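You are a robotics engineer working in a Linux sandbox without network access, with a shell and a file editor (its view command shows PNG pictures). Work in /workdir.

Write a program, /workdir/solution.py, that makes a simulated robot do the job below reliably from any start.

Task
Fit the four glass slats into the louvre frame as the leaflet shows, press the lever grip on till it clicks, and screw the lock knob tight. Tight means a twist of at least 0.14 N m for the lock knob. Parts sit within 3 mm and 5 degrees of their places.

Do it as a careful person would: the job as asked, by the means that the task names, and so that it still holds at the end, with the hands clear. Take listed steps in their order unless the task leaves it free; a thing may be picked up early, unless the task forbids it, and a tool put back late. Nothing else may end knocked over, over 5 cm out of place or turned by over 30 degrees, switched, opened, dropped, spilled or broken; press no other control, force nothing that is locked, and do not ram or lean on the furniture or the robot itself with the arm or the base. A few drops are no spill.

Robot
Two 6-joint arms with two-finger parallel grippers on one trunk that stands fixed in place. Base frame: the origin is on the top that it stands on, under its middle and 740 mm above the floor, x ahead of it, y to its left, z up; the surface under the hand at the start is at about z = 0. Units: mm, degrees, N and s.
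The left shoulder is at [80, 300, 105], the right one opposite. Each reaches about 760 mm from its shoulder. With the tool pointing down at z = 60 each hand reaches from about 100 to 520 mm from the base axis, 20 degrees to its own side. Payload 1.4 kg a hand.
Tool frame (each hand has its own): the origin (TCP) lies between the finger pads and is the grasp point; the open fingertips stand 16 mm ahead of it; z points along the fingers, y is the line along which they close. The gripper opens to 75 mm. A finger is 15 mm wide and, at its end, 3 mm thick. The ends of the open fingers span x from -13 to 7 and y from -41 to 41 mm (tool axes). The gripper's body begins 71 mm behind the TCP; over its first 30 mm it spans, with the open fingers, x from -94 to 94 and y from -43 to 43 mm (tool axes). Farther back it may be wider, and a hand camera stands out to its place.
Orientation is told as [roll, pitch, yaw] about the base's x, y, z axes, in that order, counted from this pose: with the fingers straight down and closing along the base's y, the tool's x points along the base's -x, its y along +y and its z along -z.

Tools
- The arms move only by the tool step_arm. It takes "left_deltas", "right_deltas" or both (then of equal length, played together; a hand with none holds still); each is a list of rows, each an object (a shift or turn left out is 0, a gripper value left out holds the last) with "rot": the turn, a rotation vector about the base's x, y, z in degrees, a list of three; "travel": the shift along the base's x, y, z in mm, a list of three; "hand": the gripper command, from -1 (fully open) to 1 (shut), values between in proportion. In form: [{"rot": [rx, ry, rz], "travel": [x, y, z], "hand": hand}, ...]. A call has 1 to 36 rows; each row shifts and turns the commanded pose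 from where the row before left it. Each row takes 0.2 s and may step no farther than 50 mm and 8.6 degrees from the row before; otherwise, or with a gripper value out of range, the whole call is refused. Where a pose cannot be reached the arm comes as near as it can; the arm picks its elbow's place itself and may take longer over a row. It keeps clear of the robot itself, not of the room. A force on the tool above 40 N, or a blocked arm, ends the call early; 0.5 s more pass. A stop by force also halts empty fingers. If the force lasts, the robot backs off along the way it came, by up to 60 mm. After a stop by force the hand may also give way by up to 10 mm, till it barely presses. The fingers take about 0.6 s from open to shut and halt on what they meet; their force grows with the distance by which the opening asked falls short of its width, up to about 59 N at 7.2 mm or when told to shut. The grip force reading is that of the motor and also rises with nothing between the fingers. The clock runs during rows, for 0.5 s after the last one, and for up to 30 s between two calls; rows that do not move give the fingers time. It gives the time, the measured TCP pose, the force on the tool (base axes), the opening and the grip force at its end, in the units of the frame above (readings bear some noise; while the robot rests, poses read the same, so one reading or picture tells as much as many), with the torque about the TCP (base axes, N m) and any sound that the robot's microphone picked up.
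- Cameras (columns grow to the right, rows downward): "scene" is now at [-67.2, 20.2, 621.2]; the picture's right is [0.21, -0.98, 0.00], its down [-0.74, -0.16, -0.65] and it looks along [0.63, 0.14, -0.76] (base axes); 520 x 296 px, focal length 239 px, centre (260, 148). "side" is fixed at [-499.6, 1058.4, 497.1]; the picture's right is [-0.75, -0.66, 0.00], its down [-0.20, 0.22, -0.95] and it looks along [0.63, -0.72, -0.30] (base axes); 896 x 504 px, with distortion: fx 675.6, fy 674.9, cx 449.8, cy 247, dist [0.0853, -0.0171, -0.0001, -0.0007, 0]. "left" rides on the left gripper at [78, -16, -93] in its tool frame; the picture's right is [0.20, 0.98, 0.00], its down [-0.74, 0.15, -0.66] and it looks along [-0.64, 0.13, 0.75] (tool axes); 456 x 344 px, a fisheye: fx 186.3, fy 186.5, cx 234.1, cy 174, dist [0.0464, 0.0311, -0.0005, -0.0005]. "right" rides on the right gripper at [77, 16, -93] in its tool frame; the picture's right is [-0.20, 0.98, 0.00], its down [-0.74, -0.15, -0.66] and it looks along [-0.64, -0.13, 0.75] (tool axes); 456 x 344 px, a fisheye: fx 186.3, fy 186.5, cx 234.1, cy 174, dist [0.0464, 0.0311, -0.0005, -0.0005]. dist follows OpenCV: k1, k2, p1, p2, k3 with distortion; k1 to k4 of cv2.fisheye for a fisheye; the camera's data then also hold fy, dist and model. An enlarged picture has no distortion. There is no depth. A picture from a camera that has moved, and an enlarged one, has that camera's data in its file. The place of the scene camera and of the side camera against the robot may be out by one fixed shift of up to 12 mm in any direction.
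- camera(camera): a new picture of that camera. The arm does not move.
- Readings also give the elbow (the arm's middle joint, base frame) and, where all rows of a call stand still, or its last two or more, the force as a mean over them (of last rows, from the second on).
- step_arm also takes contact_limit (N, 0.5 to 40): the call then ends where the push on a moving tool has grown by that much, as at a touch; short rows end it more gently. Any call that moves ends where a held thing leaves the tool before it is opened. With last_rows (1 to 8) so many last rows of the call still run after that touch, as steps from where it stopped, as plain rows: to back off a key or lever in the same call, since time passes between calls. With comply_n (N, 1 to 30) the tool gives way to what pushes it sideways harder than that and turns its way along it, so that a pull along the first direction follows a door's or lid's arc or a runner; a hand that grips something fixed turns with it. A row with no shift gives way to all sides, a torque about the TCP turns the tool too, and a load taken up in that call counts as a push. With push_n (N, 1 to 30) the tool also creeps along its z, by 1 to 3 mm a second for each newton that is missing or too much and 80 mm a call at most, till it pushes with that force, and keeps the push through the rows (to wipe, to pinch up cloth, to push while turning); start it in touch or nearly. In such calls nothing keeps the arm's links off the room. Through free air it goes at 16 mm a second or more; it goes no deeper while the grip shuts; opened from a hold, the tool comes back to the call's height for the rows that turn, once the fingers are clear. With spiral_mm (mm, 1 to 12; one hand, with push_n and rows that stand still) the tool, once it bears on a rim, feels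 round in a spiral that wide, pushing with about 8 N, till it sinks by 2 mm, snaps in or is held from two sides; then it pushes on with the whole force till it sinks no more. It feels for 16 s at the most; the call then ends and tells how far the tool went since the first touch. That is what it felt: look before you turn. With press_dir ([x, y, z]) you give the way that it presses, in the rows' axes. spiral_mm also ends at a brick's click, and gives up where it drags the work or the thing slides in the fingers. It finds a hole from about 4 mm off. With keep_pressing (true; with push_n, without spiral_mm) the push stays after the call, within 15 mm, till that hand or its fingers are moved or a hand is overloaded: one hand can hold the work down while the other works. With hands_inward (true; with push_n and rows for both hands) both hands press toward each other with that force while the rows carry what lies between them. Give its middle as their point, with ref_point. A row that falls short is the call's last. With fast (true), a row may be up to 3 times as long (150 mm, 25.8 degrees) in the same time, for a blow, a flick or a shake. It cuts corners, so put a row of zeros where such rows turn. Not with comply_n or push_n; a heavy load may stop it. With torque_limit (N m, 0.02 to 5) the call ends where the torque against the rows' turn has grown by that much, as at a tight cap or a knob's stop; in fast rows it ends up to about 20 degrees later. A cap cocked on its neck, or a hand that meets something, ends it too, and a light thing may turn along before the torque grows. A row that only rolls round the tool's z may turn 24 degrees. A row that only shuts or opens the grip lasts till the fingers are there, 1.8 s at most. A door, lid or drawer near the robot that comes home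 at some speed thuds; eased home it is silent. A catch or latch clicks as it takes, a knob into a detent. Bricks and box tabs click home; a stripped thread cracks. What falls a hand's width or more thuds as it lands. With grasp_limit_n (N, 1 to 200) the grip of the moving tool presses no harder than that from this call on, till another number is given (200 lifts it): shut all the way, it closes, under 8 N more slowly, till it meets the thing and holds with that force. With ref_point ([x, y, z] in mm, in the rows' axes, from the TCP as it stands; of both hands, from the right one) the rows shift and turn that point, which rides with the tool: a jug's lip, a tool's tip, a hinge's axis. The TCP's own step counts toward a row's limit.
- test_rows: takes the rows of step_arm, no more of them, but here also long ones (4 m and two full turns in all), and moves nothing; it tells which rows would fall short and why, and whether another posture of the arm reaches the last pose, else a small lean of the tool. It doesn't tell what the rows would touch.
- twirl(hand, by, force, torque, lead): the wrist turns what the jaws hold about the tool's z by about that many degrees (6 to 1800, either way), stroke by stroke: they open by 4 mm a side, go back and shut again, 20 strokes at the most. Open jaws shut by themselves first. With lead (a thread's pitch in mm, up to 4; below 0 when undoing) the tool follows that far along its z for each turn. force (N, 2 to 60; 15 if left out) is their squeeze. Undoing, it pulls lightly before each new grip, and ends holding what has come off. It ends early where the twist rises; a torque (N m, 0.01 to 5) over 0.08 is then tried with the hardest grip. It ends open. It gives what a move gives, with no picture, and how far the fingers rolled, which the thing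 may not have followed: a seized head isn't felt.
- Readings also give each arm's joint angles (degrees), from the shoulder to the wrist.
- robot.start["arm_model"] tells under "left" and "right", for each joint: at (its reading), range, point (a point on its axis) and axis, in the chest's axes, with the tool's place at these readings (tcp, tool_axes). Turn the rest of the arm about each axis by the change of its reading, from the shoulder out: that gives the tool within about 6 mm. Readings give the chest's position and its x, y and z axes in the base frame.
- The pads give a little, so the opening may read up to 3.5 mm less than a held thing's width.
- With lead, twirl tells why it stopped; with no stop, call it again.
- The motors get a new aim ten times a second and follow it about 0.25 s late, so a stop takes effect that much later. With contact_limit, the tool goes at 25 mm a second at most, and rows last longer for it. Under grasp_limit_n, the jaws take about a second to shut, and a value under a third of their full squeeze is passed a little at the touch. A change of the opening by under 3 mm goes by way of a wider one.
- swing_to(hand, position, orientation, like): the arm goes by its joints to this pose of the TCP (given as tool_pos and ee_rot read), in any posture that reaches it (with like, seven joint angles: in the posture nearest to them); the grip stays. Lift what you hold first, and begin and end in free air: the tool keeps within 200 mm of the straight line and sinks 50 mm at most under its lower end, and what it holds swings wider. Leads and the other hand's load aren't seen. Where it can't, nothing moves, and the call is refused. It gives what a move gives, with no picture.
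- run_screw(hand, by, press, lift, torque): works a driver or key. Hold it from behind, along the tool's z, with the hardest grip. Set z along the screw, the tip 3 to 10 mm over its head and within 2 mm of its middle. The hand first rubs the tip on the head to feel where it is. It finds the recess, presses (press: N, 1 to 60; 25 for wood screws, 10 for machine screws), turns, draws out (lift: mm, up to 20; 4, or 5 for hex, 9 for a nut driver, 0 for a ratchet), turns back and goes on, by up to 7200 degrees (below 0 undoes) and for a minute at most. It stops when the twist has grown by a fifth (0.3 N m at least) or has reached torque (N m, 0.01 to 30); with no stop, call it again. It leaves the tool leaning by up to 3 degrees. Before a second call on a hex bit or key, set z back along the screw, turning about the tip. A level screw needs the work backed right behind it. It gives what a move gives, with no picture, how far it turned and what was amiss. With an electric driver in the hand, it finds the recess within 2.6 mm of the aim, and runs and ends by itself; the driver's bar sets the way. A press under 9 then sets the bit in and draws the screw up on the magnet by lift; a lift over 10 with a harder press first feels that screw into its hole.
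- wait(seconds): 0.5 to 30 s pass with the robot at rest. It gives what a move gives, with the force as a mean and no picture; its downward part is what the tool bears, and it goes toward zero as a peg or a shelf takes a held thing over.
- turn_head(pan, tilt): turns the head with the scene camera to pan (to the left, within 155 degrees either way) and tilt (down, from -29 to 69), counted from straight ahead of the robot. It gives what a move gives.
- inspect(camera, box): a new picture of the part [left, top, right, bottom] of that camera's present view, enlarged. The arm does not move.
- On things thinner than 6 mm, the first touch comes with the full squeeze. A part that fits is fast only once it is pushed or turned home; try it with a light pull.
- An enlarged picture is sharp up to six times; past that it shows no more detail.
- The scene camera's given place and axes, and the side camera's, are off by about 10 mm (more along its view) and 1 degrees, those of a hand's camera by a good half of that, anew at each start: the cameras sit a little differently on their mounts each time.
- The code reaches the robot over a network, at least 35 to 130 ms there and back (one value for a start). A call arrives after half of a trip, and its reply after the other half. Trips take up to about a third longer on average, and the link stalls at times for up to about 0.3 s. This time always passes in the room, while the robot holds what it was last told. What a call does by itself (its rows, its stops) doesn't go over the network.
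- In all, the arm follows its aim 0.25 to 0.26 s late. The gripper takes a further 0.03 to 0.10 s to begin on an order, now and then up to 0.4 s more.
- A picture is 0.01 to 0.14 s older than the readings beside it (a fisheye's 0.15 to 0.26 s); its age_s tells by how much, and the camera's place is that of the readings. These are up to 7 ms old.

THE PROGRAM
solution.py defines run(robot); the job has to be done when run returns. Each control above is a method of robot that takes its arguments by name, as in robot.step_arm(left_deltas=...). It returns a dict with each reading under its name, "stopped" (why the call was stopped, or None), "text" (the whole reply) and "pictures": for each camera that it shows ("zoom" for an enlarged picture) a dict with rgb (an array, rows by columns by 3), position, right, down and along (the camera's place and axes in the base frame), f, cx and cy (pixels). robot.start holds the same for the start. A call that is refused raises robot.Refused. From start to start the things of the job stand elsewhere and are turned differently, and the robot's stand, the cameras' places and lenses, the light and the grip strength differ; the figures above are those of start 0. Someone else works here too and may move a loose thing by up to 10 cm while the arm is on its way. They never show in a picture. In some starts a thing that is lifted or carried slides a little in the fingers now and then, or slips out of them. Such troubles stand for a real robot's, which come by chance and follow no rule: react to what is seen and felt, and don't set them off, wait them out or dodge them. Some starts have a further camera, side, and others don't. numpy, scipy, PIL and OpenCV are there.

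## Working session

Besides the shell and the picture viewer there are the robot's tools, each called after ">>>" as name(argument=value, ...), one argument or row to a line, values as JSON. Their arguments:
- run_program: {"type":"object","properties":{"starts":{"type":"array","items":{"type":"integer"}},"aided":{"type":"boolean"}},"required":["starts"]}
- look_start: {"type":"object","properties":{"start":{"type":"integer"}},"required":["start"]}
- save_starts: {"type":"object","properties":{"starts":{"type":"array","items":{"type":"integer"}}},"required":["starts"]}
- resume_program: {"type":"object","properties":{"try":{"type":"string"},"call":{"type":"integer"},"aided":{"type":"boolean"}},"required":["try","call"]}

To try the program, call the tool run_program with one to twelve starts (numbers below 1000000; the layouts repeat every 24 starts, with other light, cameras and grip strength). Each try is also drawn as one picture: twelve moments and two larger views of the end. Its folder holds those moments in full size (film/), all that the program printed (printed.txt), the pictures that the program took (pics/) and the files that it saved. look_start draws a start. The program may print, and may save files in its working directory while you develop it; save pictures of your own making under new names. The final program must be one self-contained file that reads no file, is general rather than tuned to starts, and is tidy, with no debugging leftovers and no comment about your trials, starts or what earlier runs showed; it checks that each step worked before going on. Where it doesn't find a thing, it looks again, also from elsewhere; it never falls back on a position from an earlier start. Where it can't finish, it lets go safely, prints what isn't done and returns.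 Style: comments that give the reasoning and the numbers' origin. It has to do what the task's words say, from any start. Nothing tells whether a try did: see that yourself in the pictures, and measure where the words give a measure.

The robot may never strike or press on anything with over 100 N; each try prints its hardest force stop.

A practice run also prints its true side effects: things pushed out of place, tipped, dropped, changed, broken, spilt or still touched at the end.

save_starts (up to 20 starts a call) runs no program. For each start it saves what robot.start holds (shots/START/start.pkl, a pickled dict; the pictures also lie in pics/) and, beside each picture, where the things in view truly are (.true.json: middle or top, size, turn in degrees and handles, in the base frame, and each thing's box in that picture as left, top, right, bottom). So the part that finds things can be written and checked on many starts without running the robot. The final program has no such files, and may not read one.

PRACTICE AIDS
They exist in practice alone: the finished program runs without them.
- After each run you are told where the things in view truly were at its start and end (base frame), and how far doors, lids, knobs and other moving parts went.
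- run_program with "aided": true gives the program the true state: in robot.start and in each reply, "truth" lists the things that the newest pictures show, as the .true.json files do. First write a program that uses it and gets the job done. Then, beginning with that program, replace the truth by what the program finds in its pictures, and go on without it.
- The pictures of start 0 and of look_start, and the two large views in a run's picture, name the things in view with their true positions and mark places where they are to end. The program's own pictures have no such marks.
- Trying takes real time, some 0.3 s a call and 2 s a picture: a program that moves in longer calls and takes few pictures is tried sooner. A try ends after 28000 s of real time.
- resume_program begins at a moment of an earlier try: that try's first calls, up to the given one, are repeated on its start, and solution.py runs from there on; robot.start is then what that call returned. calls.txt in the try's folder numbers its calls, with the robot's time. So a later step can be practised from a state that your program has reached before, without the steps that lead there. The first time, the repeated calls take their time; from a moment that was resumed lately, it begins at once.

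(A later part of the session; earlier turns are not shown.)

```bash
cd /workdir; cat > solution.py <<'E'
import numpy as np
def run(robot):
    up=[{"travel":[0,0,30]}]*5
    r=robot.step_arm(left_deltas=up+[{"travel":[-20,40,0]}]*6,right_deltas=up+[{"travel":[-20,-20,0]}]*6)
    print(r['text']); print(r.keys(), r['pictures'].keys())
    r=robot.camera(camera='scene')
    print(r['text']); print(r.keys(), r['pictures'].keys())
    for box in ([205,20,365,140],[215,35,290,95],[280,35,355,95],[215,75,290,135],[275,75,350,135],[150,105,320,225],[150,105,240,170],[230,105,320,170],[150,160,240,225],[230,160,320,225],[300,130,390,230]):
        r=robot.inspect(camera='scene',box=box)
    print(r['text']); print({k:(v if k!='rgb' else v.shape) for k,v in r['pictures']['zoom'].items()})
    for box in ([210,135,415,305],[270,220,420,350],[380,220,530,350],[255,345,335,405]):
        r=robot.inspect(camera='side',box=box)
    print(r['truth'])
E
```

```text
(no output)
```

>>> run_program(
  starts=[0],
  aided=true,
)

```text
start 0: the program ran to its end; ended at 2 s after 17 calls; force stops 0; side effects: none; picture: runs/003_start0/film.png
truly, at the start (base frame, mm): glass slat middle [365.0, -60.0, 62.0], turned -90.0 degrees; glass slat middle [365.0, -103.0, 62.0], turned -90.0 degrees; glass slat middle [365.0, -146.0, 62.0], turned -90.0 degrees; glass slat middle [365.0, -189.0, 62.0], turned -90.0 degrees; lever grip middle [250.0, 520.0, 10.0], turned 179.0 degrees; lock knob middle [318.0, 512.0, 13.0], turned -46.0 degrees; louvre frame middle [365.0, 190.0, 68.0], turned -90.0 degrees; louvre work board middle [385.0, 140.0, 17.0], turned -90.0 degrees; louvre leaflet middle [679.0, 128.0, 133.0], turned -92.0 degrees; stove work board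 middle [425.0, -240.0, -239.0], turned 0.0 degrees; canoe work board middle [425.0, 140.0, -189.0], turned 0.0 degrees; tambi press work board middle [425.0, 520.0, -235.0], turned 0.0 degrees; pot support middle [180.0, -190.0, -231.0], turned 0.0 degrees
truly, at the end (base frame, mm): glass slat middle [365.0, -60.0, 62.0], turned -90.0 degrees; glass slat middle [365.0, -103.0, 62.0], turned -90.0 degrees; glass slat middle [365.0, -146.0, 62.0], turned -90.0 degrees; glass slat middle [365.0, -189.0, 62.0], turned -90.0 degrees; lever grip middle [250.0, 520.0, 10.0], turned 179.0 degrees; lock knob middle [318.0, 512.0, 13.0], turned -46.0 degrees; louvre frame middle [365.0, 190.0, 68.0], turned -90.0 degrees; louvre work board middle [385.0, 140.0, 17.0], turned -90.0 degrees; louvre leaflet middle [679.0, 128.0, 133.0], turned -92.0 degrees; stove work board middle [425.0, -240.0, -239.0], turned 0.0 degrees; canoe work board middle [425.0, 140.0, -189.0], turned 0.0 degrees
'left_ft_force', 'left_moment', 'left_width', 'left_grip_force', 'left_joint angles', 'left_elbow', 'left hand out of reach, approached as far as the arm can', 'right_tool_pos', 'right_ee_rot', 'right_ft_force', 'right_moment', 'right_width', 'right_grip_force', 'right_joint angles', 'right_elbow', 'right hand out of reach, approached as far as the arm can', "left joints allow a turn about the tool's z of", "right joints allow a turn about the tool's z of", 'chest position', 'chest axes', 'head pan, tilt', 'truth', 'pictures']) dict_keys([])
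taken
dict_keys(['stopped', 'text', 'taken', 'truth', 'pictures']) dict_keys(['scene'])
2.96 times; it has an f, cx and cy of its own
{'position': array([-67.2,  20.2, 621.2]), 'right': array([ 0.2121, -0.9772,  0.    ]), 'down': array([-0.7435, -0.1614, -0.649 ]), 'along': array([ 0.6342,  0.1377, -0.7608]), 'f': 707.0, 'cx': 8.4, 'cy': 53.3, 'age_s': 0.019, 'rgb': (296, 520, 3)}
[{'name': 'glass slat', 'centre': [365.0, -60.0, 62.0], 'size': [5.0, 190.0, 100.0], 'yaw': -90.0, 'tilt': 0, 'foot_top_z': [12.0, 112.0]}, {'name': 'glass slat', 'centre': [365.0, -103.0, 62.0], 'size': [5.0, 190.0, 100.0], 'yaw': -90.0, 'tilt': 0, 'foot_top_z': [12.0, 112.0]}, {'name': 'glass slat', 'centre': [365.0, -146.0, 62.0], 'size': [5.0, 190.0, 100.0], 'yaw': -90.0, 'tilt': 0, 'foot_top_z': [12.0, 112.0]}, {'name': 'glass slat', 'centre': [365.0, -189.0, 62.0], 'size': [5.0, 190.0, 100.0], 'yaw': -90.0, 'tilt': 0, 'foot_top_z': [12.0, 112.0]}, {'name': 'lever grip', 'centre': [250.0, 520.0, 10.0], 'size': [20.0, 20.0, 40.0], 'yaw': 179.0, 'tilt': 89, 'foot_top_z': [-4.0, 24.0]}, {'name': 'lock knob', 'centre': [318.0, 512.0, 13.0], 'size': [28.0, 27.0, 18.0], 'yaw': -46.0, 'tilt': 60, 'foot_top_z': [-8.0, 34.0]}, {'name': 'louvre frame', 'centre': [365.0, 190.0, 68.0], 'size': [392.0, 244.0, 112.0], 'yaw': -90.0, 'tilt': 0, 'foot_top_z': [12.0, 124.0]}, {'name': 'louvre work board', 'centre': [385.0, 140.0, 17.0], 'size': [720.0, 340.0, 34.0], 'yaw': -90.0, 'tilt': 0, 'foot_top_z': [0.0, 34.0]}, {'name': 'louvre leaflet', 'centre': [679.0, 128.0, 133.0], 'size': [420.0, 193.0, 265.0], 'yaw': -92.0, 'tilt': 0, 'foot_top_z': [0.0, 265.0]}, {'name': 'stove work board', 'centre': [425.0, -240.0, -239.0], 'size': [720.0, 340.0, 32.0], 'yaw': 0.0, 'tilt': 0, 'foot_top_z': [-255.0, -223.0]},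 {'name': 'canoe work board', 'centre': [425.0, 140.0, -189.0], 'size': [720.0, 340.0, 132.0], 'yaw': 0.0, 'tilt': 0, 'foot_top_z': [-255.0, -123.0]}]
```

```bash
cd /workdir; ls runs/003_start0 runs/003_start0/*/; head -c 2500 runs/003_start0/printed.txt; cat runs/003_start0/calls.txt
```

```text
runs/003_start0:
calls.txt
film
film.png
pics
printed.txt
solution.py

runs/003_start0/film/:
00_0s.png
01_0s.png
02_0s.png
03_1s.png
04_1s.png
05_1s.png
06_1s.png
07_1s.png
08_1s.png
09_2s.png
10_2s.png
11_2s.png

runs/003_start0/pics/:
000_left.json
000_left.png
000_right.json
000_right.png
000_scene.json
000_scene.png
000_side.json
000_side.png
002_scene.json
002_scene.png
003_zoom.json
003_zoom.png
004_zoom.json
004_zoom.png
005_zoom.json
005_zoom.png
006_zoom.json
006_zoom.png
007_zoom.json
007_zoom.png
008_zoom.json
008_zoom.png
009_zoom.json
009_zoom.png
010_zoom.json
010_zoom.png
011_zoom.json
011_zoom.png
012_zoom.json
012_zoom.png
013_zoom.json
013_zoom.png
014_zoom.json
014_zoom.png
015_zoom.json
015_zoom.png
016_zoom.json
016_zoom.png
017_zoom.json
017_zoom.png
time: 1.0
left_tool_pos: [399.0, 294.6, 152.5]
left_ee_rot: [-0.7, -1.1, 0.3]
left_ft_force: [-2.2, 0.2, -1.3]
left_moment: [0.01, -0.01, -0.01]
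left_width: 75.0
left_grip_force: 0.1
left_joint angles: [0.5, 24.9, 0.0, 67.6, 86.4, 89.4, 0.8]
left_elbow: [191.0, 298.9, 344.3]
left hand out of reach, approached as far as the arm can: row 2 (row 2: joint 4 at its end (1 is at the shoulder); short by 14.0 mm and 0.0 degrees)
right_tool_pos: [411.3, -295.3, 149.4]
right_ee_rot: [0.6, -3.4, -0.3]
right_ft_force: [-2.1, -0.2, -1.6]
right_moment: [0.0, -0.19, -0.02]
right_width: 75.0
right_grip_force: 0.1
right_joint angles: [0.4, 25.4, 0.0, 67.3, 83.8, 89.4, 0.7]
right_elbow: [193.1, -298.9, 343.2]
right hand out of reach, approached as far as the arm can: row 2 (row 2: joint 4 at its end (1 is at the shoulder); short by 32.0 mm and 0.0 degrees)
left joints allow a turn about the tool's z of: [120.0, -120.0]
right joints allow a turn about the tool's z of: [120.0, -120.0]
chest position: [0.0, -0.0, 105.0]
chest axes: [[1.0, 0.0, 0.0], [0.0, 1.0, 0.0], [0.0, 0.0, 1.0]]
head pan, tilt: [12.2, 49.5]
dict_keys(['stopped', 'text', 'time', 'left_tool_pos', 'left_ee_rot', 'left_ft_force', 'left_moment', 'left_width', 'left_grip_force', 'left_joint angles', 'left_elbow', 'left hand out of reach, approached as far as the arm can', 'right_tool_pos', 'right_ee_rot', 'right_ft_force', 'right_moment', 'right_width', 'right_grip_force', 'right_joint angles', 'right_elbow', 'right hand out of reach, approached as far as the arm can', "left joints allow a turn about the tool's z of", "right joints allow a turn about the tool's z of", 'chest position', 'chest axes', 'head pan, tilt', 'truth', 'pictures']) dict_keys([])
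taken
dict_keys(['stopped', 'text', 'taken', 'truth', 'pictures']) dict_keys(['scene'])
2.96 times; it has an f, cx and cy of its own
{'position': array([-67.2,  20.2, 621.2]), 'right': array([ 0.2121, -0.9772,  0.    ]), 'down': array([-0.7435, -0.1614, -0.649 ]), 'along': array([ 0.6342,  0.1377, -0.7608]), 'f': 707.0, 'cx': 8.4, 'cy': 53.3, 'age_s': 0.019, 'rgb': (296, 520, 3)}
[{'name': 'glass slat', 'centre': [365.0, -60.0, 62.0], 'size': [5.0, 190.0, 100.0], 'yaw': -90.0, 'tilt': 0, 'foot_top_z': [12.0, 112.0]}, {'name': 'glass slat', 'centre': [365.0, -103.0, 62.0], 'size': [5.0, 190.0, 100.0], 'yaw': -90.0, 'tilt': 0, 'foot_top_z': [12.0, 112.0]}, {'name': 'glass slat', 'centre': [365.0, -146.0, 62.0], 'size': [5.0, 190.0, 100.0], 'yaw': -90.0, 'tilt': 0, 1 1.0 s step_arm
2 1.0 s camera
3 1.0 s inspect
4 1.1 s inspect
5 1.1 s inspect
6 1.2 s inspect
7 1.2 s inspect
8 1.3 s inspect
9 1.3 s inspect
10 1.4 s inspect
11 1.4 s inspect
12 1.4 s inspect
13 1.5 s inspect
14 1.5 s inspect
15 1.6 s inspect
16 1.7 s inspect
17 1.7 s inspect
```

View /workdir/runs/003_start0/film.png

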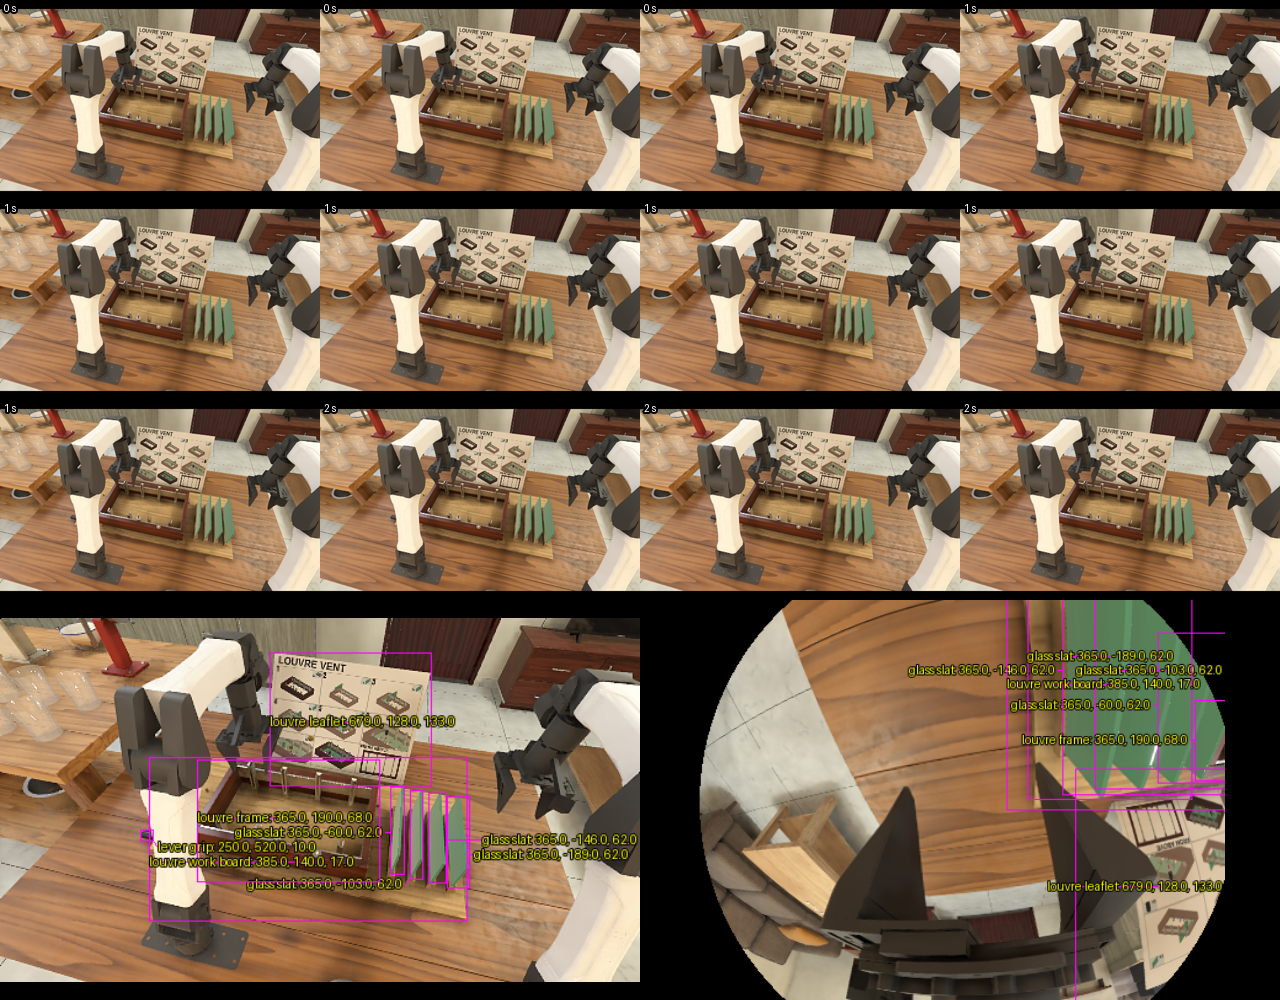

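```bash
cd /workdir; mkdir -p dev; cat > dev/mont.py <<'E'
import sys,cv2,numpy as np
def montage(files,out,cols=2,scale=1.0):
    ims=[cv2.imread(f) if isinstance(f,str) else f for f in files]
    ims=[cv2.resize(i,None,fx=scale,fy=scale,interpolation=cv2.INTER_CUBIC if scale>1 else cv2.INTER_AREA) for i in ims]
    h=max(i.shape[0] for i in ims);w=max(i.shape[1] for i in ims)
    rows=(len(ims)+cols-1)//cols
    M=np.zeros((rows*h,cols*w,3),np.uint8)
    for k,i in enumerate(ims):
        i=i.copy()
        if isinstance(files[k],str): cv2.putText(i,files[k].split('/')[-1][:-4],(3,12),0,0.45,(0,255,255),1)
        M[k//cols*h:k//cols*h+i.shape[0],k%cols*w:k%cols*w+i.shape[1]]=i
    cv2.imwrite(out,M)
if __name__=='__main__':
    montage(sys.argv[4:],sys.argv[1],int(sys.argv[2]),float(sys.argv[3]))
E
P=runs/003_start0/pics; python3 dev/mont.py /tmp/a.png 2 1.6 $P/00[4-7]_zoom.png;  python3 dev/mont.py /tmp/b.png 2 1.5 $P/00[89]_zoom.png $P/01[0-3]_zoom.png; python3 dev/mont.py /tmp/c.png 2 1 $P/01[4-7]_zoom.png
```

```text
(no output)
```

View /tmp/a.png

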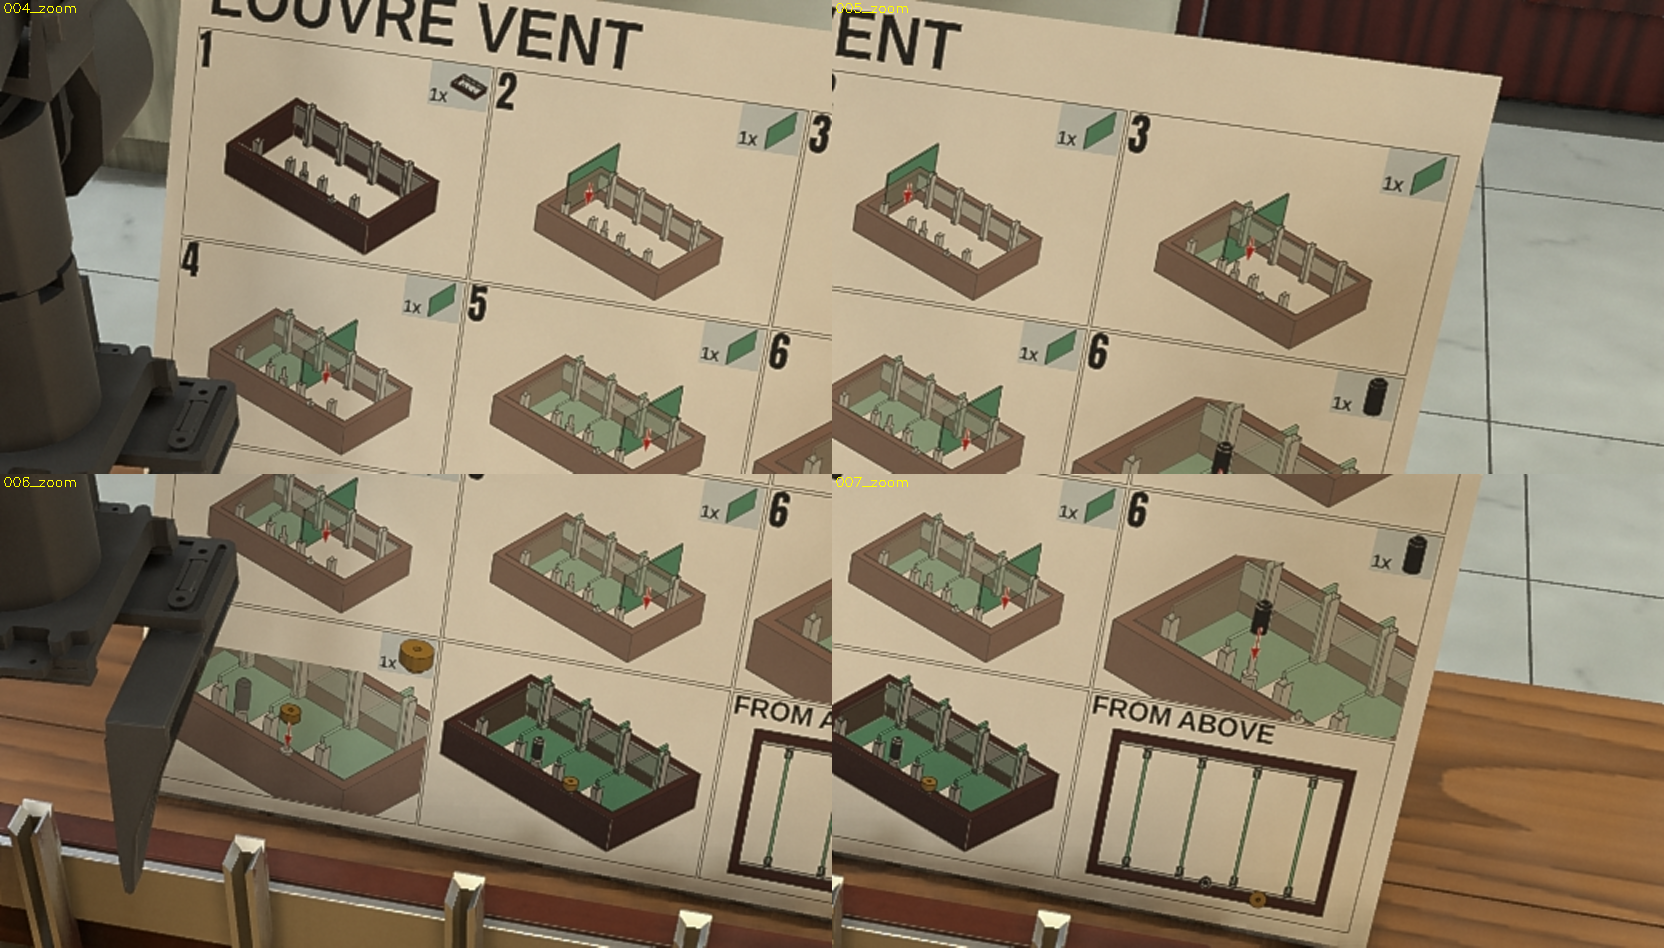

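View /tmp/b.png

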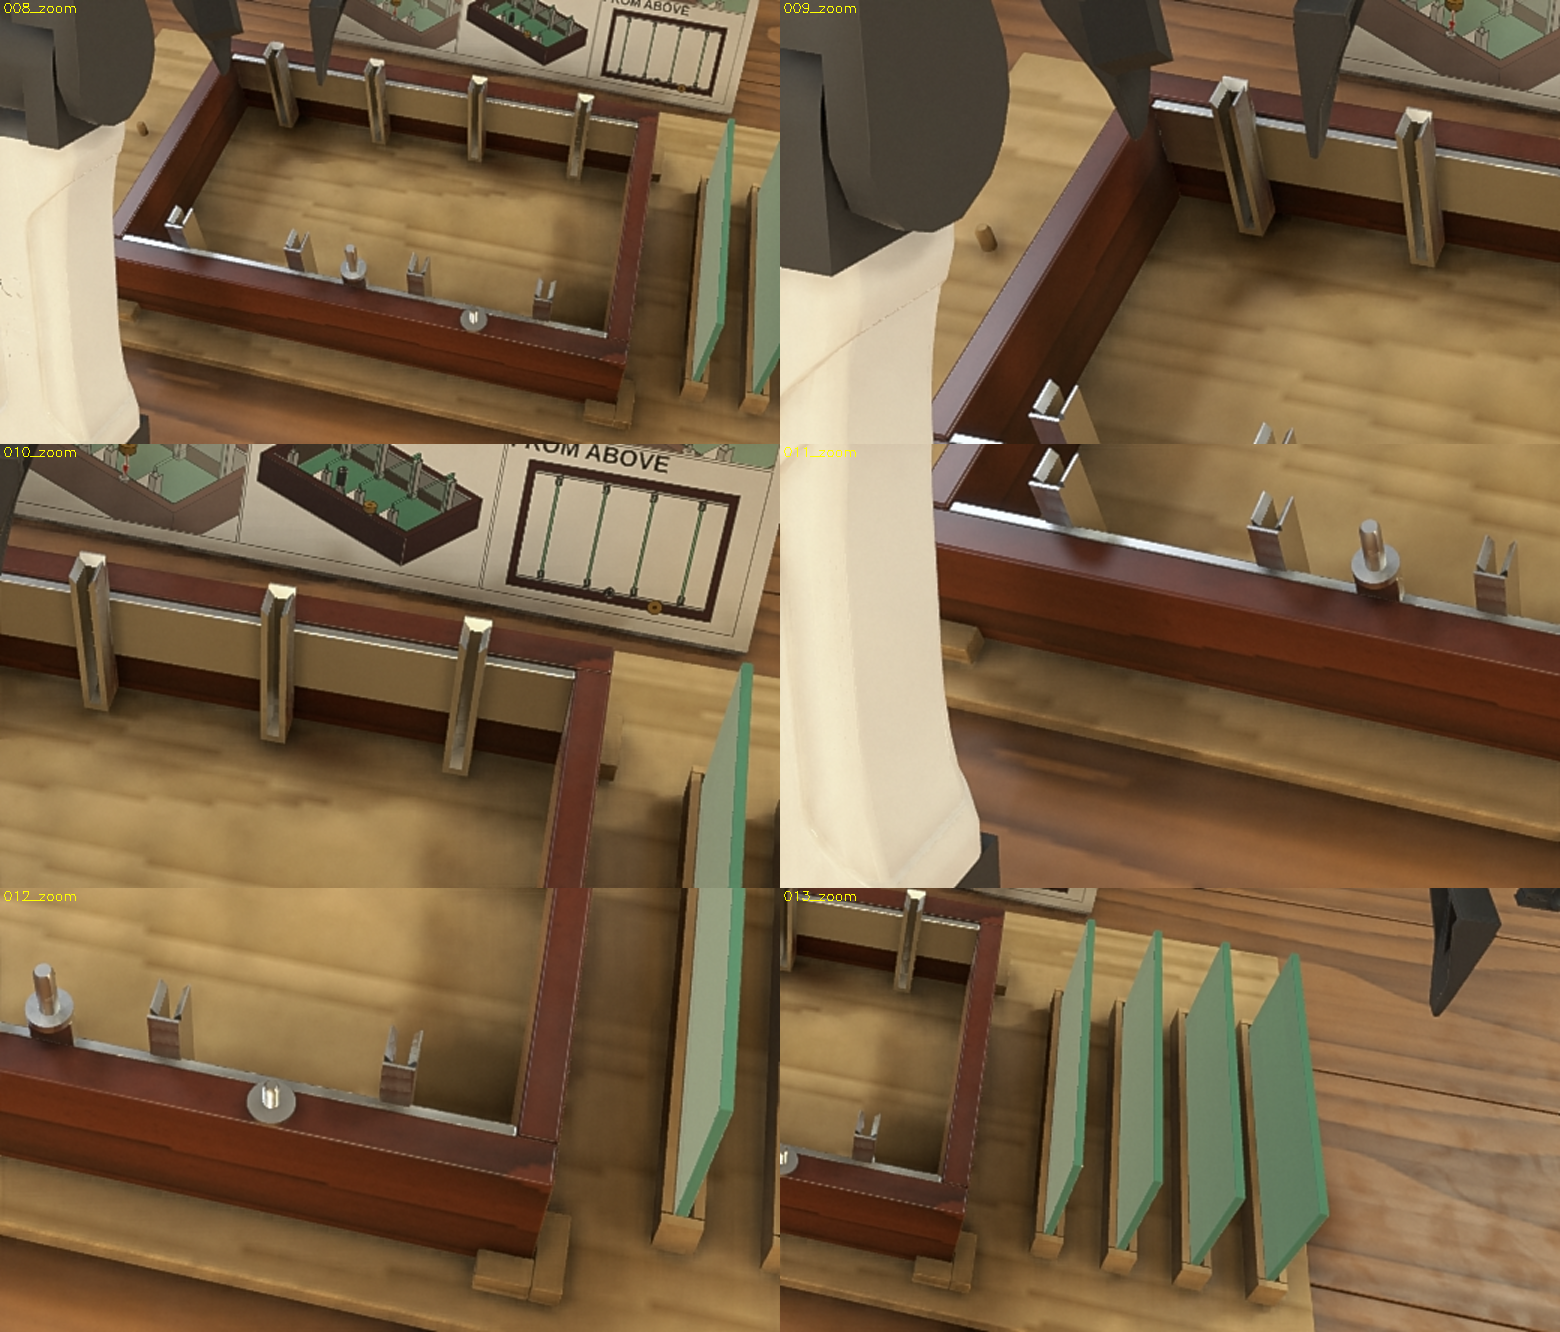

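View /tmp/c.png

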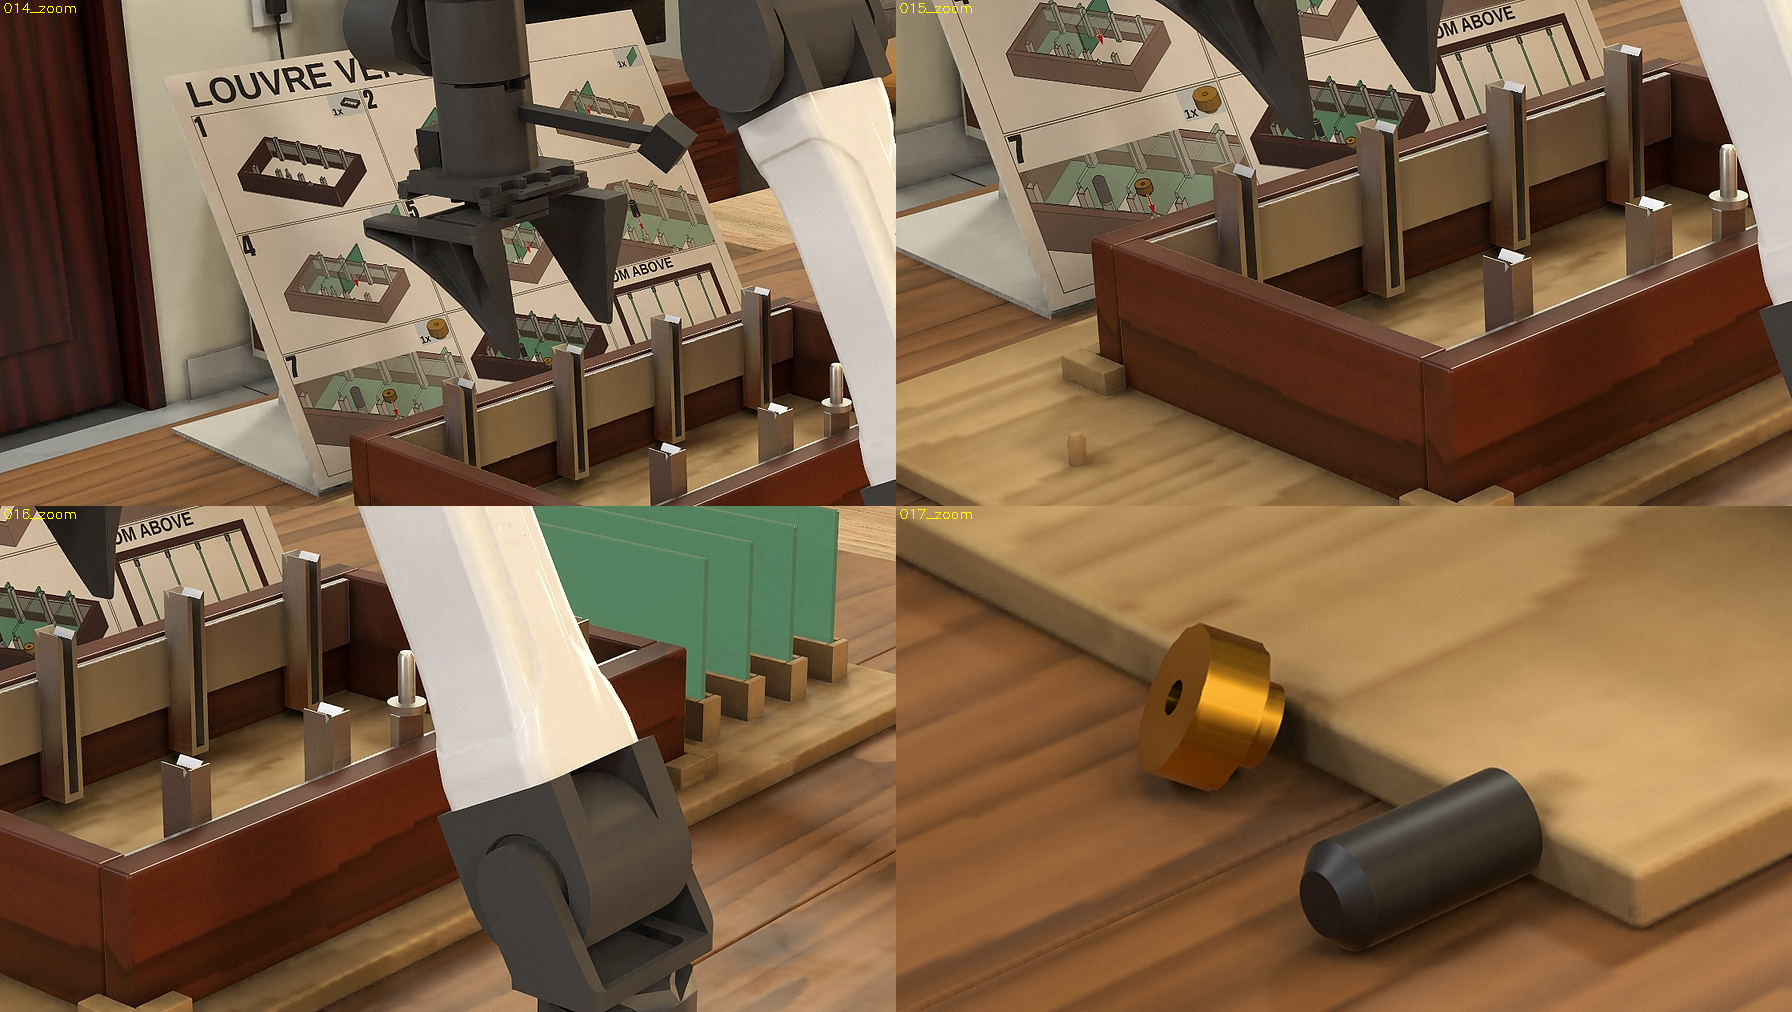

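```bash
cd /workdir; python3 dev/mont.py /tmp/a.png 4 0.9 $(for i in $(seq 1 24); do echo shots/$i/pics/000_scene.png; done)
```

```text
(no output)
```

View /tmp/a.png

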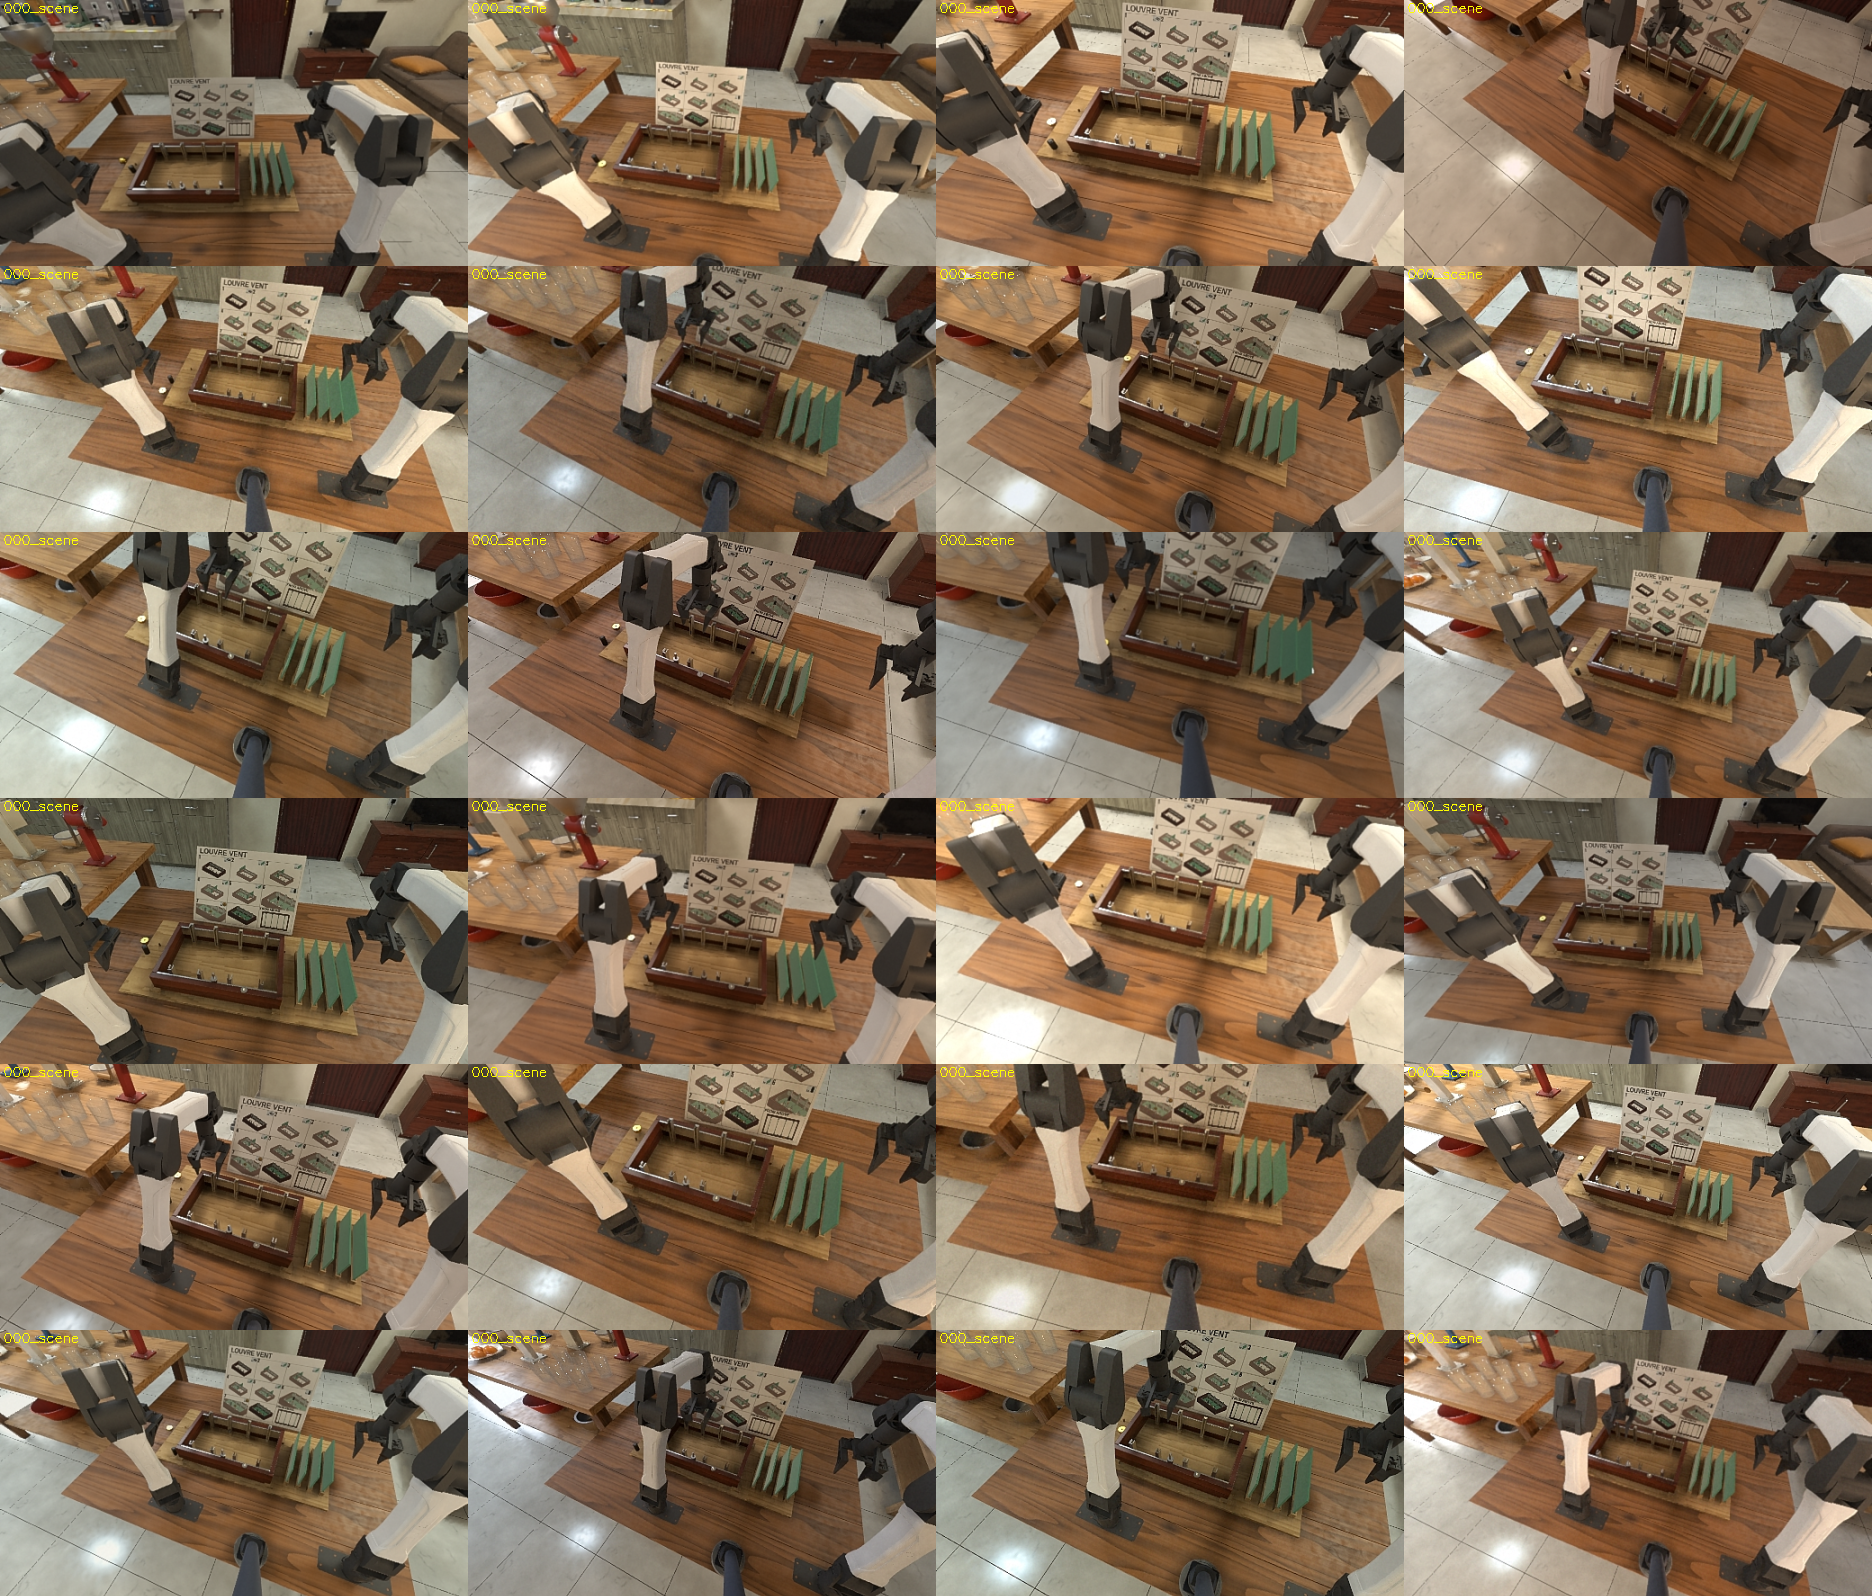

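>>> look_start(
  start=1,
)

```text
time: 0.0
left_tool_pos: [207.1, 516.6, 118.1]
left_ee_rot: [-0.1, 0.8, 0.7]
left_ft_force: [0.0, 0.1, -0.9]
left_moment: [-0.02, 0.04, -0.01]
left_width: 75.0
left_grip_force: 0.0
left_joint angles: [-48.3, 4.3, 0.0, 101.8, 74.4, 90.5, -47.5]
left_elbow: [86.0, 330.0, 367.9]
right_tool_pos: [397.9, -295.2, 125.6]
right_ee_rot: [0.5, 0.8, -0.2]
right_ft_force: [0.0, 0.4, 0.6]
right_moment: [0.0, 0.01, 0.0]
right_width: 75.0
right_grip_force: 0.1
right_joint angles: [0.5, 25.6, 0.0, 73.1, 82.1, 89.5, 0.7]
right_elbow: [194.2, -298.9, 343.2]
chest position: [0.0, 0.1, 104.9]
chest axes: [[1.0, 0.0, 0.0], [0.0, 1.0, 0.0], [0.0, 0.0, 1.0]]
head pan, tilt: [0.8, 43.2]
pictures: runs/004_start1/pics/000_scene.png, runs/004_start1/pics/000_right.png, runs/004_start1/pics/000_left.png, runs/004_start1/pics/000_side.png
```

```bash
cd /workdir; cat > dev/kin.py <<'E'
import numpy as np
from scipy.spatial.transform import Rotation
import cv2

DOWN = np.diag([-1.0, 1.0, -1.0])

def rot(v):
    return cv2.Rodrigues(np.radians(np.asarray(v, float)))[0]
def rotvec(R):
    return np.degrees(Rotation.from_matrix(R).as_rotvec())
def pose(R=None, p=(0, 0, 0)):
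    T = np.eye(4)
    if R is not None: T[:3, :3] = R
    T[:3, 3] = p
    return T
def inv(T):
    return pose(T[:3, :3].T, -T[:3, :3].T @ T[:3, 3])
def apply(T, P):
    return np.asarray(P, float) @ T[:3, :3].T + T[:3, 3]
def rpy(a):
    return Rotation.from_euler('xyz', a, degrees=True).as_matrix() @ DOWN
def to_rpy(R):
    return Rotation.from_matrix(R @ DOWN).as_euler('xyz', degrees=True)

class Chain:
    USED = [0, 1, 3, 4, 5, 6]
    def __init__(self, model, chest):
        u = self.USED
        self.at = np.array(model['at'])[u]
        self.lo, self.hi = np.array(model['range'])[u].T
        self.point = np.array(model['point'])[u] + chest
        ax = np.array(model['axis'])[u]
        self.axis = ax / np.linalg.norm(ax, axis=1)[:, None]
        R = Rotation.from_matrix(np.array(model['tool_axes']).T).as_matrix()
        self.home = pose(R, np.array(model['tcp']) + chest)
    def fk(self, q):
        T = np.eye(4); P = []; A = []
        for p, a, d in zip(self.point, self.axis, q - self.at):
            P.append(apply(T, p)); A.append(T[:3, :3] @ a)
            R = rot(a * d)
            T = T @ pose(R, p - R @ p)
        return T @ self.home, np.array(P), np.array(A)
    def ik(self, goal, q):
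        q = np.array(q, float)
        for _ in range(60):
            T, P, A = self.fk(q)
            e = np.r_[goal[:3, 3] - T[:3, 3], 200 * np.radians(rotvec(goal[:3, :3] @ T[:3, :3].T))]
            if np.linalg.norm(e) < 0.05: return q
            J = np.c_[np.cross(A, T[:3, 3] - P), 200 * A].T
            d = np.degrees(np.linalg.solve(J.T @ J + 25 * np.eye(6), J.T @ e))
            q += d * min(1, 20 / np.abs(d).max())
        return None
    def seed(self, goal):
        w = goal[:3, 3] - 185 * goal[:3, 2] - self.point[0]
        a = np.degrees(np.arctan2(w[1], w[0])) * self.axis[0][2]
        return np.array([a, 25, 80, 60, 90, a * 0.8])
    def margin(self, q):
        return -99 if q is None else np.minimum(q - self.lo, self.hi - q).min()
E
cat > /tmp/r.py <<'E'
import sys; sys.path.insert(0,'dev')
from kin import *
import pickle
np.set_printoptions(precision=1,suppress=True,linewidth=200)
d=pickle.load(open('shots/0/start.pkl','rb'))
C={h:Chain(d['arm_model'][h],np.array(d['chest position'])) for h in('left','right')}
for s in (1,5,8):
  e=pickle.load(open(f'shots/{s}/start.pkl','rb'))
  T=C['left'].fk(np.array(e['left_joint angles'])[Chain.USED])[0]
  print(T[:3,3],to_rpy(T[:3,:3]),e['left_tool_pos'],e['left_ee_rot'])
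T,P,A=C['left'].fk(np.array([0,0,90,0,90,0.]));print(T,P,A)
c=C['left']
for z in (95,190):
 for pitch in (0,-10,-20,-30,-45):
  for x in (315,365):
    out=[]
    for y in (425,300,200,100,0,-60,-110,-160,-200):
        G=pose(rpy([0,pitch,0]),[x,y,z])
        q=c.ik(G,c.seed(G))
        out.append('%4.0f/%d'%(c.margin(q),-1 if q is None else 1+np.minimum(q-c.lo,c.hi-q).argmin()))
    print(z,pitch,x,*out)
print('tool down: margin by radius, z')
for z in (20,60,100,120,140,160,180):
    out=[]
    for r in (100,130,160,200,250,300,350,400,450,480):
        G=pose(rpy([0,0,0]),[60+r,300,z]);q=c.ik(G,c.seed(G))
        out.append('%4.0f/%d'%(c.margin(q),-1 if q is None else 1+np.minimum(q-c.lo,c.hi-q).argmin()))
    print(z,*out)
E
python3 /tmp/r.py
```

```text
[207.7 516.6 118.2] [-0.   0.7  0.8] [207.1, 516.6, 118.1] [-0.1, 0.8, 0.7]
[249.9 484.9 100.6] [0.2 0.8 0.8] [249.9, 485.1, 100.9] [0.1, 0.7, 0.9]
[188.9 628.  109.2] [-0.2 -0.4  1.1] [189.1, 628.1, 109.1] [-0.3, -0.5, 1.0]
[[ -0.    0.    1.  565.4]
 [ -0.    1.   -0.  300. ]
 [ -1.   -0.   -0.  385. ]
 [  0.    0.    0.    1. ]] [[ 60.  300.   64.1]
 [ 80.  300.  105. ]
 [ 80.  299.9 369. ]
 [325.  299.9 429. ]
 [399.1 300.  468.5]
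 [434.3 300.  429. ]] [[ 0.  0. -1.]
 [-0.  1.  0.]
 [-0.  1. -0.]
 [-0.  1.  0.]
 [ 0. -0.  1.]
 [-1.  0.  0.]]
95 0 315   18/4   19/4   19/4   16/4    9/4   -2/4  -99/-1  -99/-1  -99/-1
95 0 365   15/4   17/4   16/4   12/4    0/4  -99/-1  -99/-1  -99/-1  -99/-1
95 -10 315   27/4   28/4   28/4   25/4   18/4   10/4  -99/-1  -99/-1  -99/-1
95 -10 365   26/4   28/4   27/4   23/4   14/4    0/4  -99/-1  -99/-1  -99/-1
95 -20 315   37/4   38/4   37/4   34/4   27/4   20/4    9/4  -99/-1  -99/-1
95 -20 365   37/4   39/4   38/4   34/4   26/4   16/4  -99/-1  -99/-1  -99/-1
95 -30 315   46/4   44/3   47/4   43/4   36/4   29/4   21/4  -99/-1  -99/-1
95 -30 365   49/4   51/4   50/4   45/4   37/4   29/4   17/4  -99/-1  -99/-1
95 -45 315   37/3   30/3   35/3   48/3   50/5   43/4   35/4   24/4  -99/-1
95 -45 365   44/3   37/3   41/3   54/3   53/5   47/4   38/4   23/4  -99/-1
190 0 315   -4/4   -3/4   -4/4   -7/4  -99/-1  -99/-1  -99/-1  -99/-1  -99/-1
190 0 365   -8/4   -6/4   -7/4  -15/4  -99/-1  -99/-1  -99/-1  -99/-1  -99/-1
190 -10 315    6/4    7/4    6/4    3/4   -8/4  -99/-1  -99/-1  -99/-1  -99/-1
190 -10 365    4/4    6/4    5/4   -1/4  -99/-1  -99/-1  -99/-1  -99/-1  -99/-1
190 -20 315   15/4   16/4   16/4   12/4    4/4  -14/4  -99/-1  -99/-1  -99/-1
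190 -20 365   16/4   18/4   16/4   12/4   -1/4  -99/-1  -99/-1  -99/-1  -99/-1
190 -30 315   25/4   26/4   25/4   22/4   14/4    4/4  -99/-1  -99/-1  -99/-1
190 -30 365   27/4   29/4   28/4   23/4   14/4   -2/4  -99/-1  -99/-1  -99/-1
190 -45 315   39/4   41/4   40/4   36/4   29/4   21/4   10/4  -99/-1  -99/-1
190 -45 365   45/4   47/4   46/4   41/4   33/4   24/4    9/4  -99/-1  -99/-1
tool down: margin by radius, z
20   26/3   31/3   36/4   37/4   36/4   33/4   29/4   21/4    9/4  -99/-1
60   20/4   24/4   26/4   27/4   27/4   25/4   20/4   13/4   -4/4  -99/-1
100   11/4   14/4   16/4   18/4   18/4   16/4   12/4    3/4  -99/-1  -99/-1
120    6/4    9/4   12/4   13/4   14/4   11/4    7/4   -2/4  -99/-1  -99/-1
140    2/4    5/4    7/4    9/4    9/4    7/4    2/4   -9/4  -99/-1  -99/-1
160   -2/4    1/4    3/4    4/4    4/4    2/4   -3/4  -99/-1  -99/-1  -99/-1
180   -6/4   -4/4   -2/4   -0/4   -0/4   -3/4   -9/4  -99/-1  -99/-1  -99/-1
```

View /workdir/runs/004_start1/pics/000_left.png

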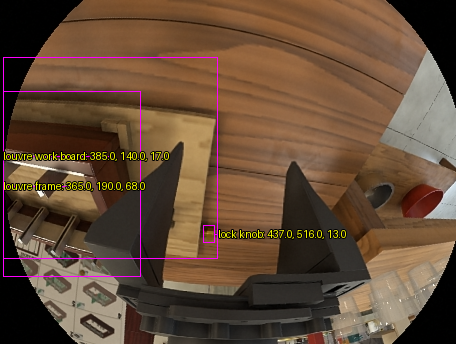

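```bash
cd /workdir; cat > dev/exp1.py <<'E'
np.set_printoptions(precision=2,suppress=True,linewidth=200)
def show(tag,r,h='left'):
    print(tag,r['time'],r[h+'_tool_pos'],r[h+'_ee_rot'],'F',r[h+'_ft_force'],r[h+'_moment'],'q',r[h+'_joint angles'],r[h+'_width'],r['stopped'])
def run(robot):
    r=robot.step_arm(left_deltas=[{"travel":[0,0,25],"rot":[0,-6,0]}]*4,right_deltas=[{"travel":[0,0,20],"rot":[0,-6,0]}]*4); show('up',r)
    for i in range(3):
        r=robot.step_arm(left_deltas=[{}]); show('zero',r)
    print(r['text'])
    for d in [[1,0,0]]*5+[[-1,0,0]]*6+[[0,1,0]]*5+[[0,-1,0]]*6+[[0,0,1]]*5+[[0,0,-1]]*8:
        r=robot.step_arm(left_deltas=[{"travel":d}]); show(str(d),r)
    r=robot.wait(seconds=2); show('wait',r)
    r=robot.test_rows(left_deltas=[{"travel":[0,0,200],"rot":[0,20,0]}]); print(r)
    r=robot.swing_to(hand='left',position=[120,600,160],orientation=[0,-10,70]); show('swing',r); print(r['text'])
    r=robot.swing_to(hand='right',position=[120,-550,160],orientation=[0,-10,-70]); show('swing',r,'right')
    r=robot.turn_head(pan=15,tilt=50)
    print(r['pictures'].keys())
    robot.camera(camera='scene')
    robot.inspect(camera='scene',box=[130,90,400,244])
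    for x in (165,210,255,300):
        for y in (110,150,185):
            robot.inspect(camera='scene',box=[x,y,x+87,y+49])
    robot.camera(camera='side')
    for box in ([270,220,420,304],[380,215,530,299],[270,280,420,364],[380,260,530,344],[450,200,600,284]):
        r=robot.inspect(camera='side',box=box)
    for p,o in (([330,190,170],[0,-10,0]),([250,150,170],[0,-10,0]),([365,325,200],[0,-30,0]),([300,330,170],[0,-10,-70]),([330,60,170],[0,-10,-60])):
        r=robot.swing_to(hand='left',position=p,orientation=o); show('swing %s %s'%(p,o),r)
        robot.wait(seconds=0.5)
        r=robot.camera(camera='left')
        for box in ([40,20,240,170],[140,0,340,150],[230,20,430,170],[10,120,210,270],[140,100,340,250],[250,120,450,270]):
            r=robot.inspect(camera='left',box=box)
            print(r['text'],{k:(v if k!='rgb' else v.shape) for k,v in r['pictures']['zoom'].items()})
E
cat dev/kin.py dev/exp1.py > solution.py
```

```text
(no output)
```

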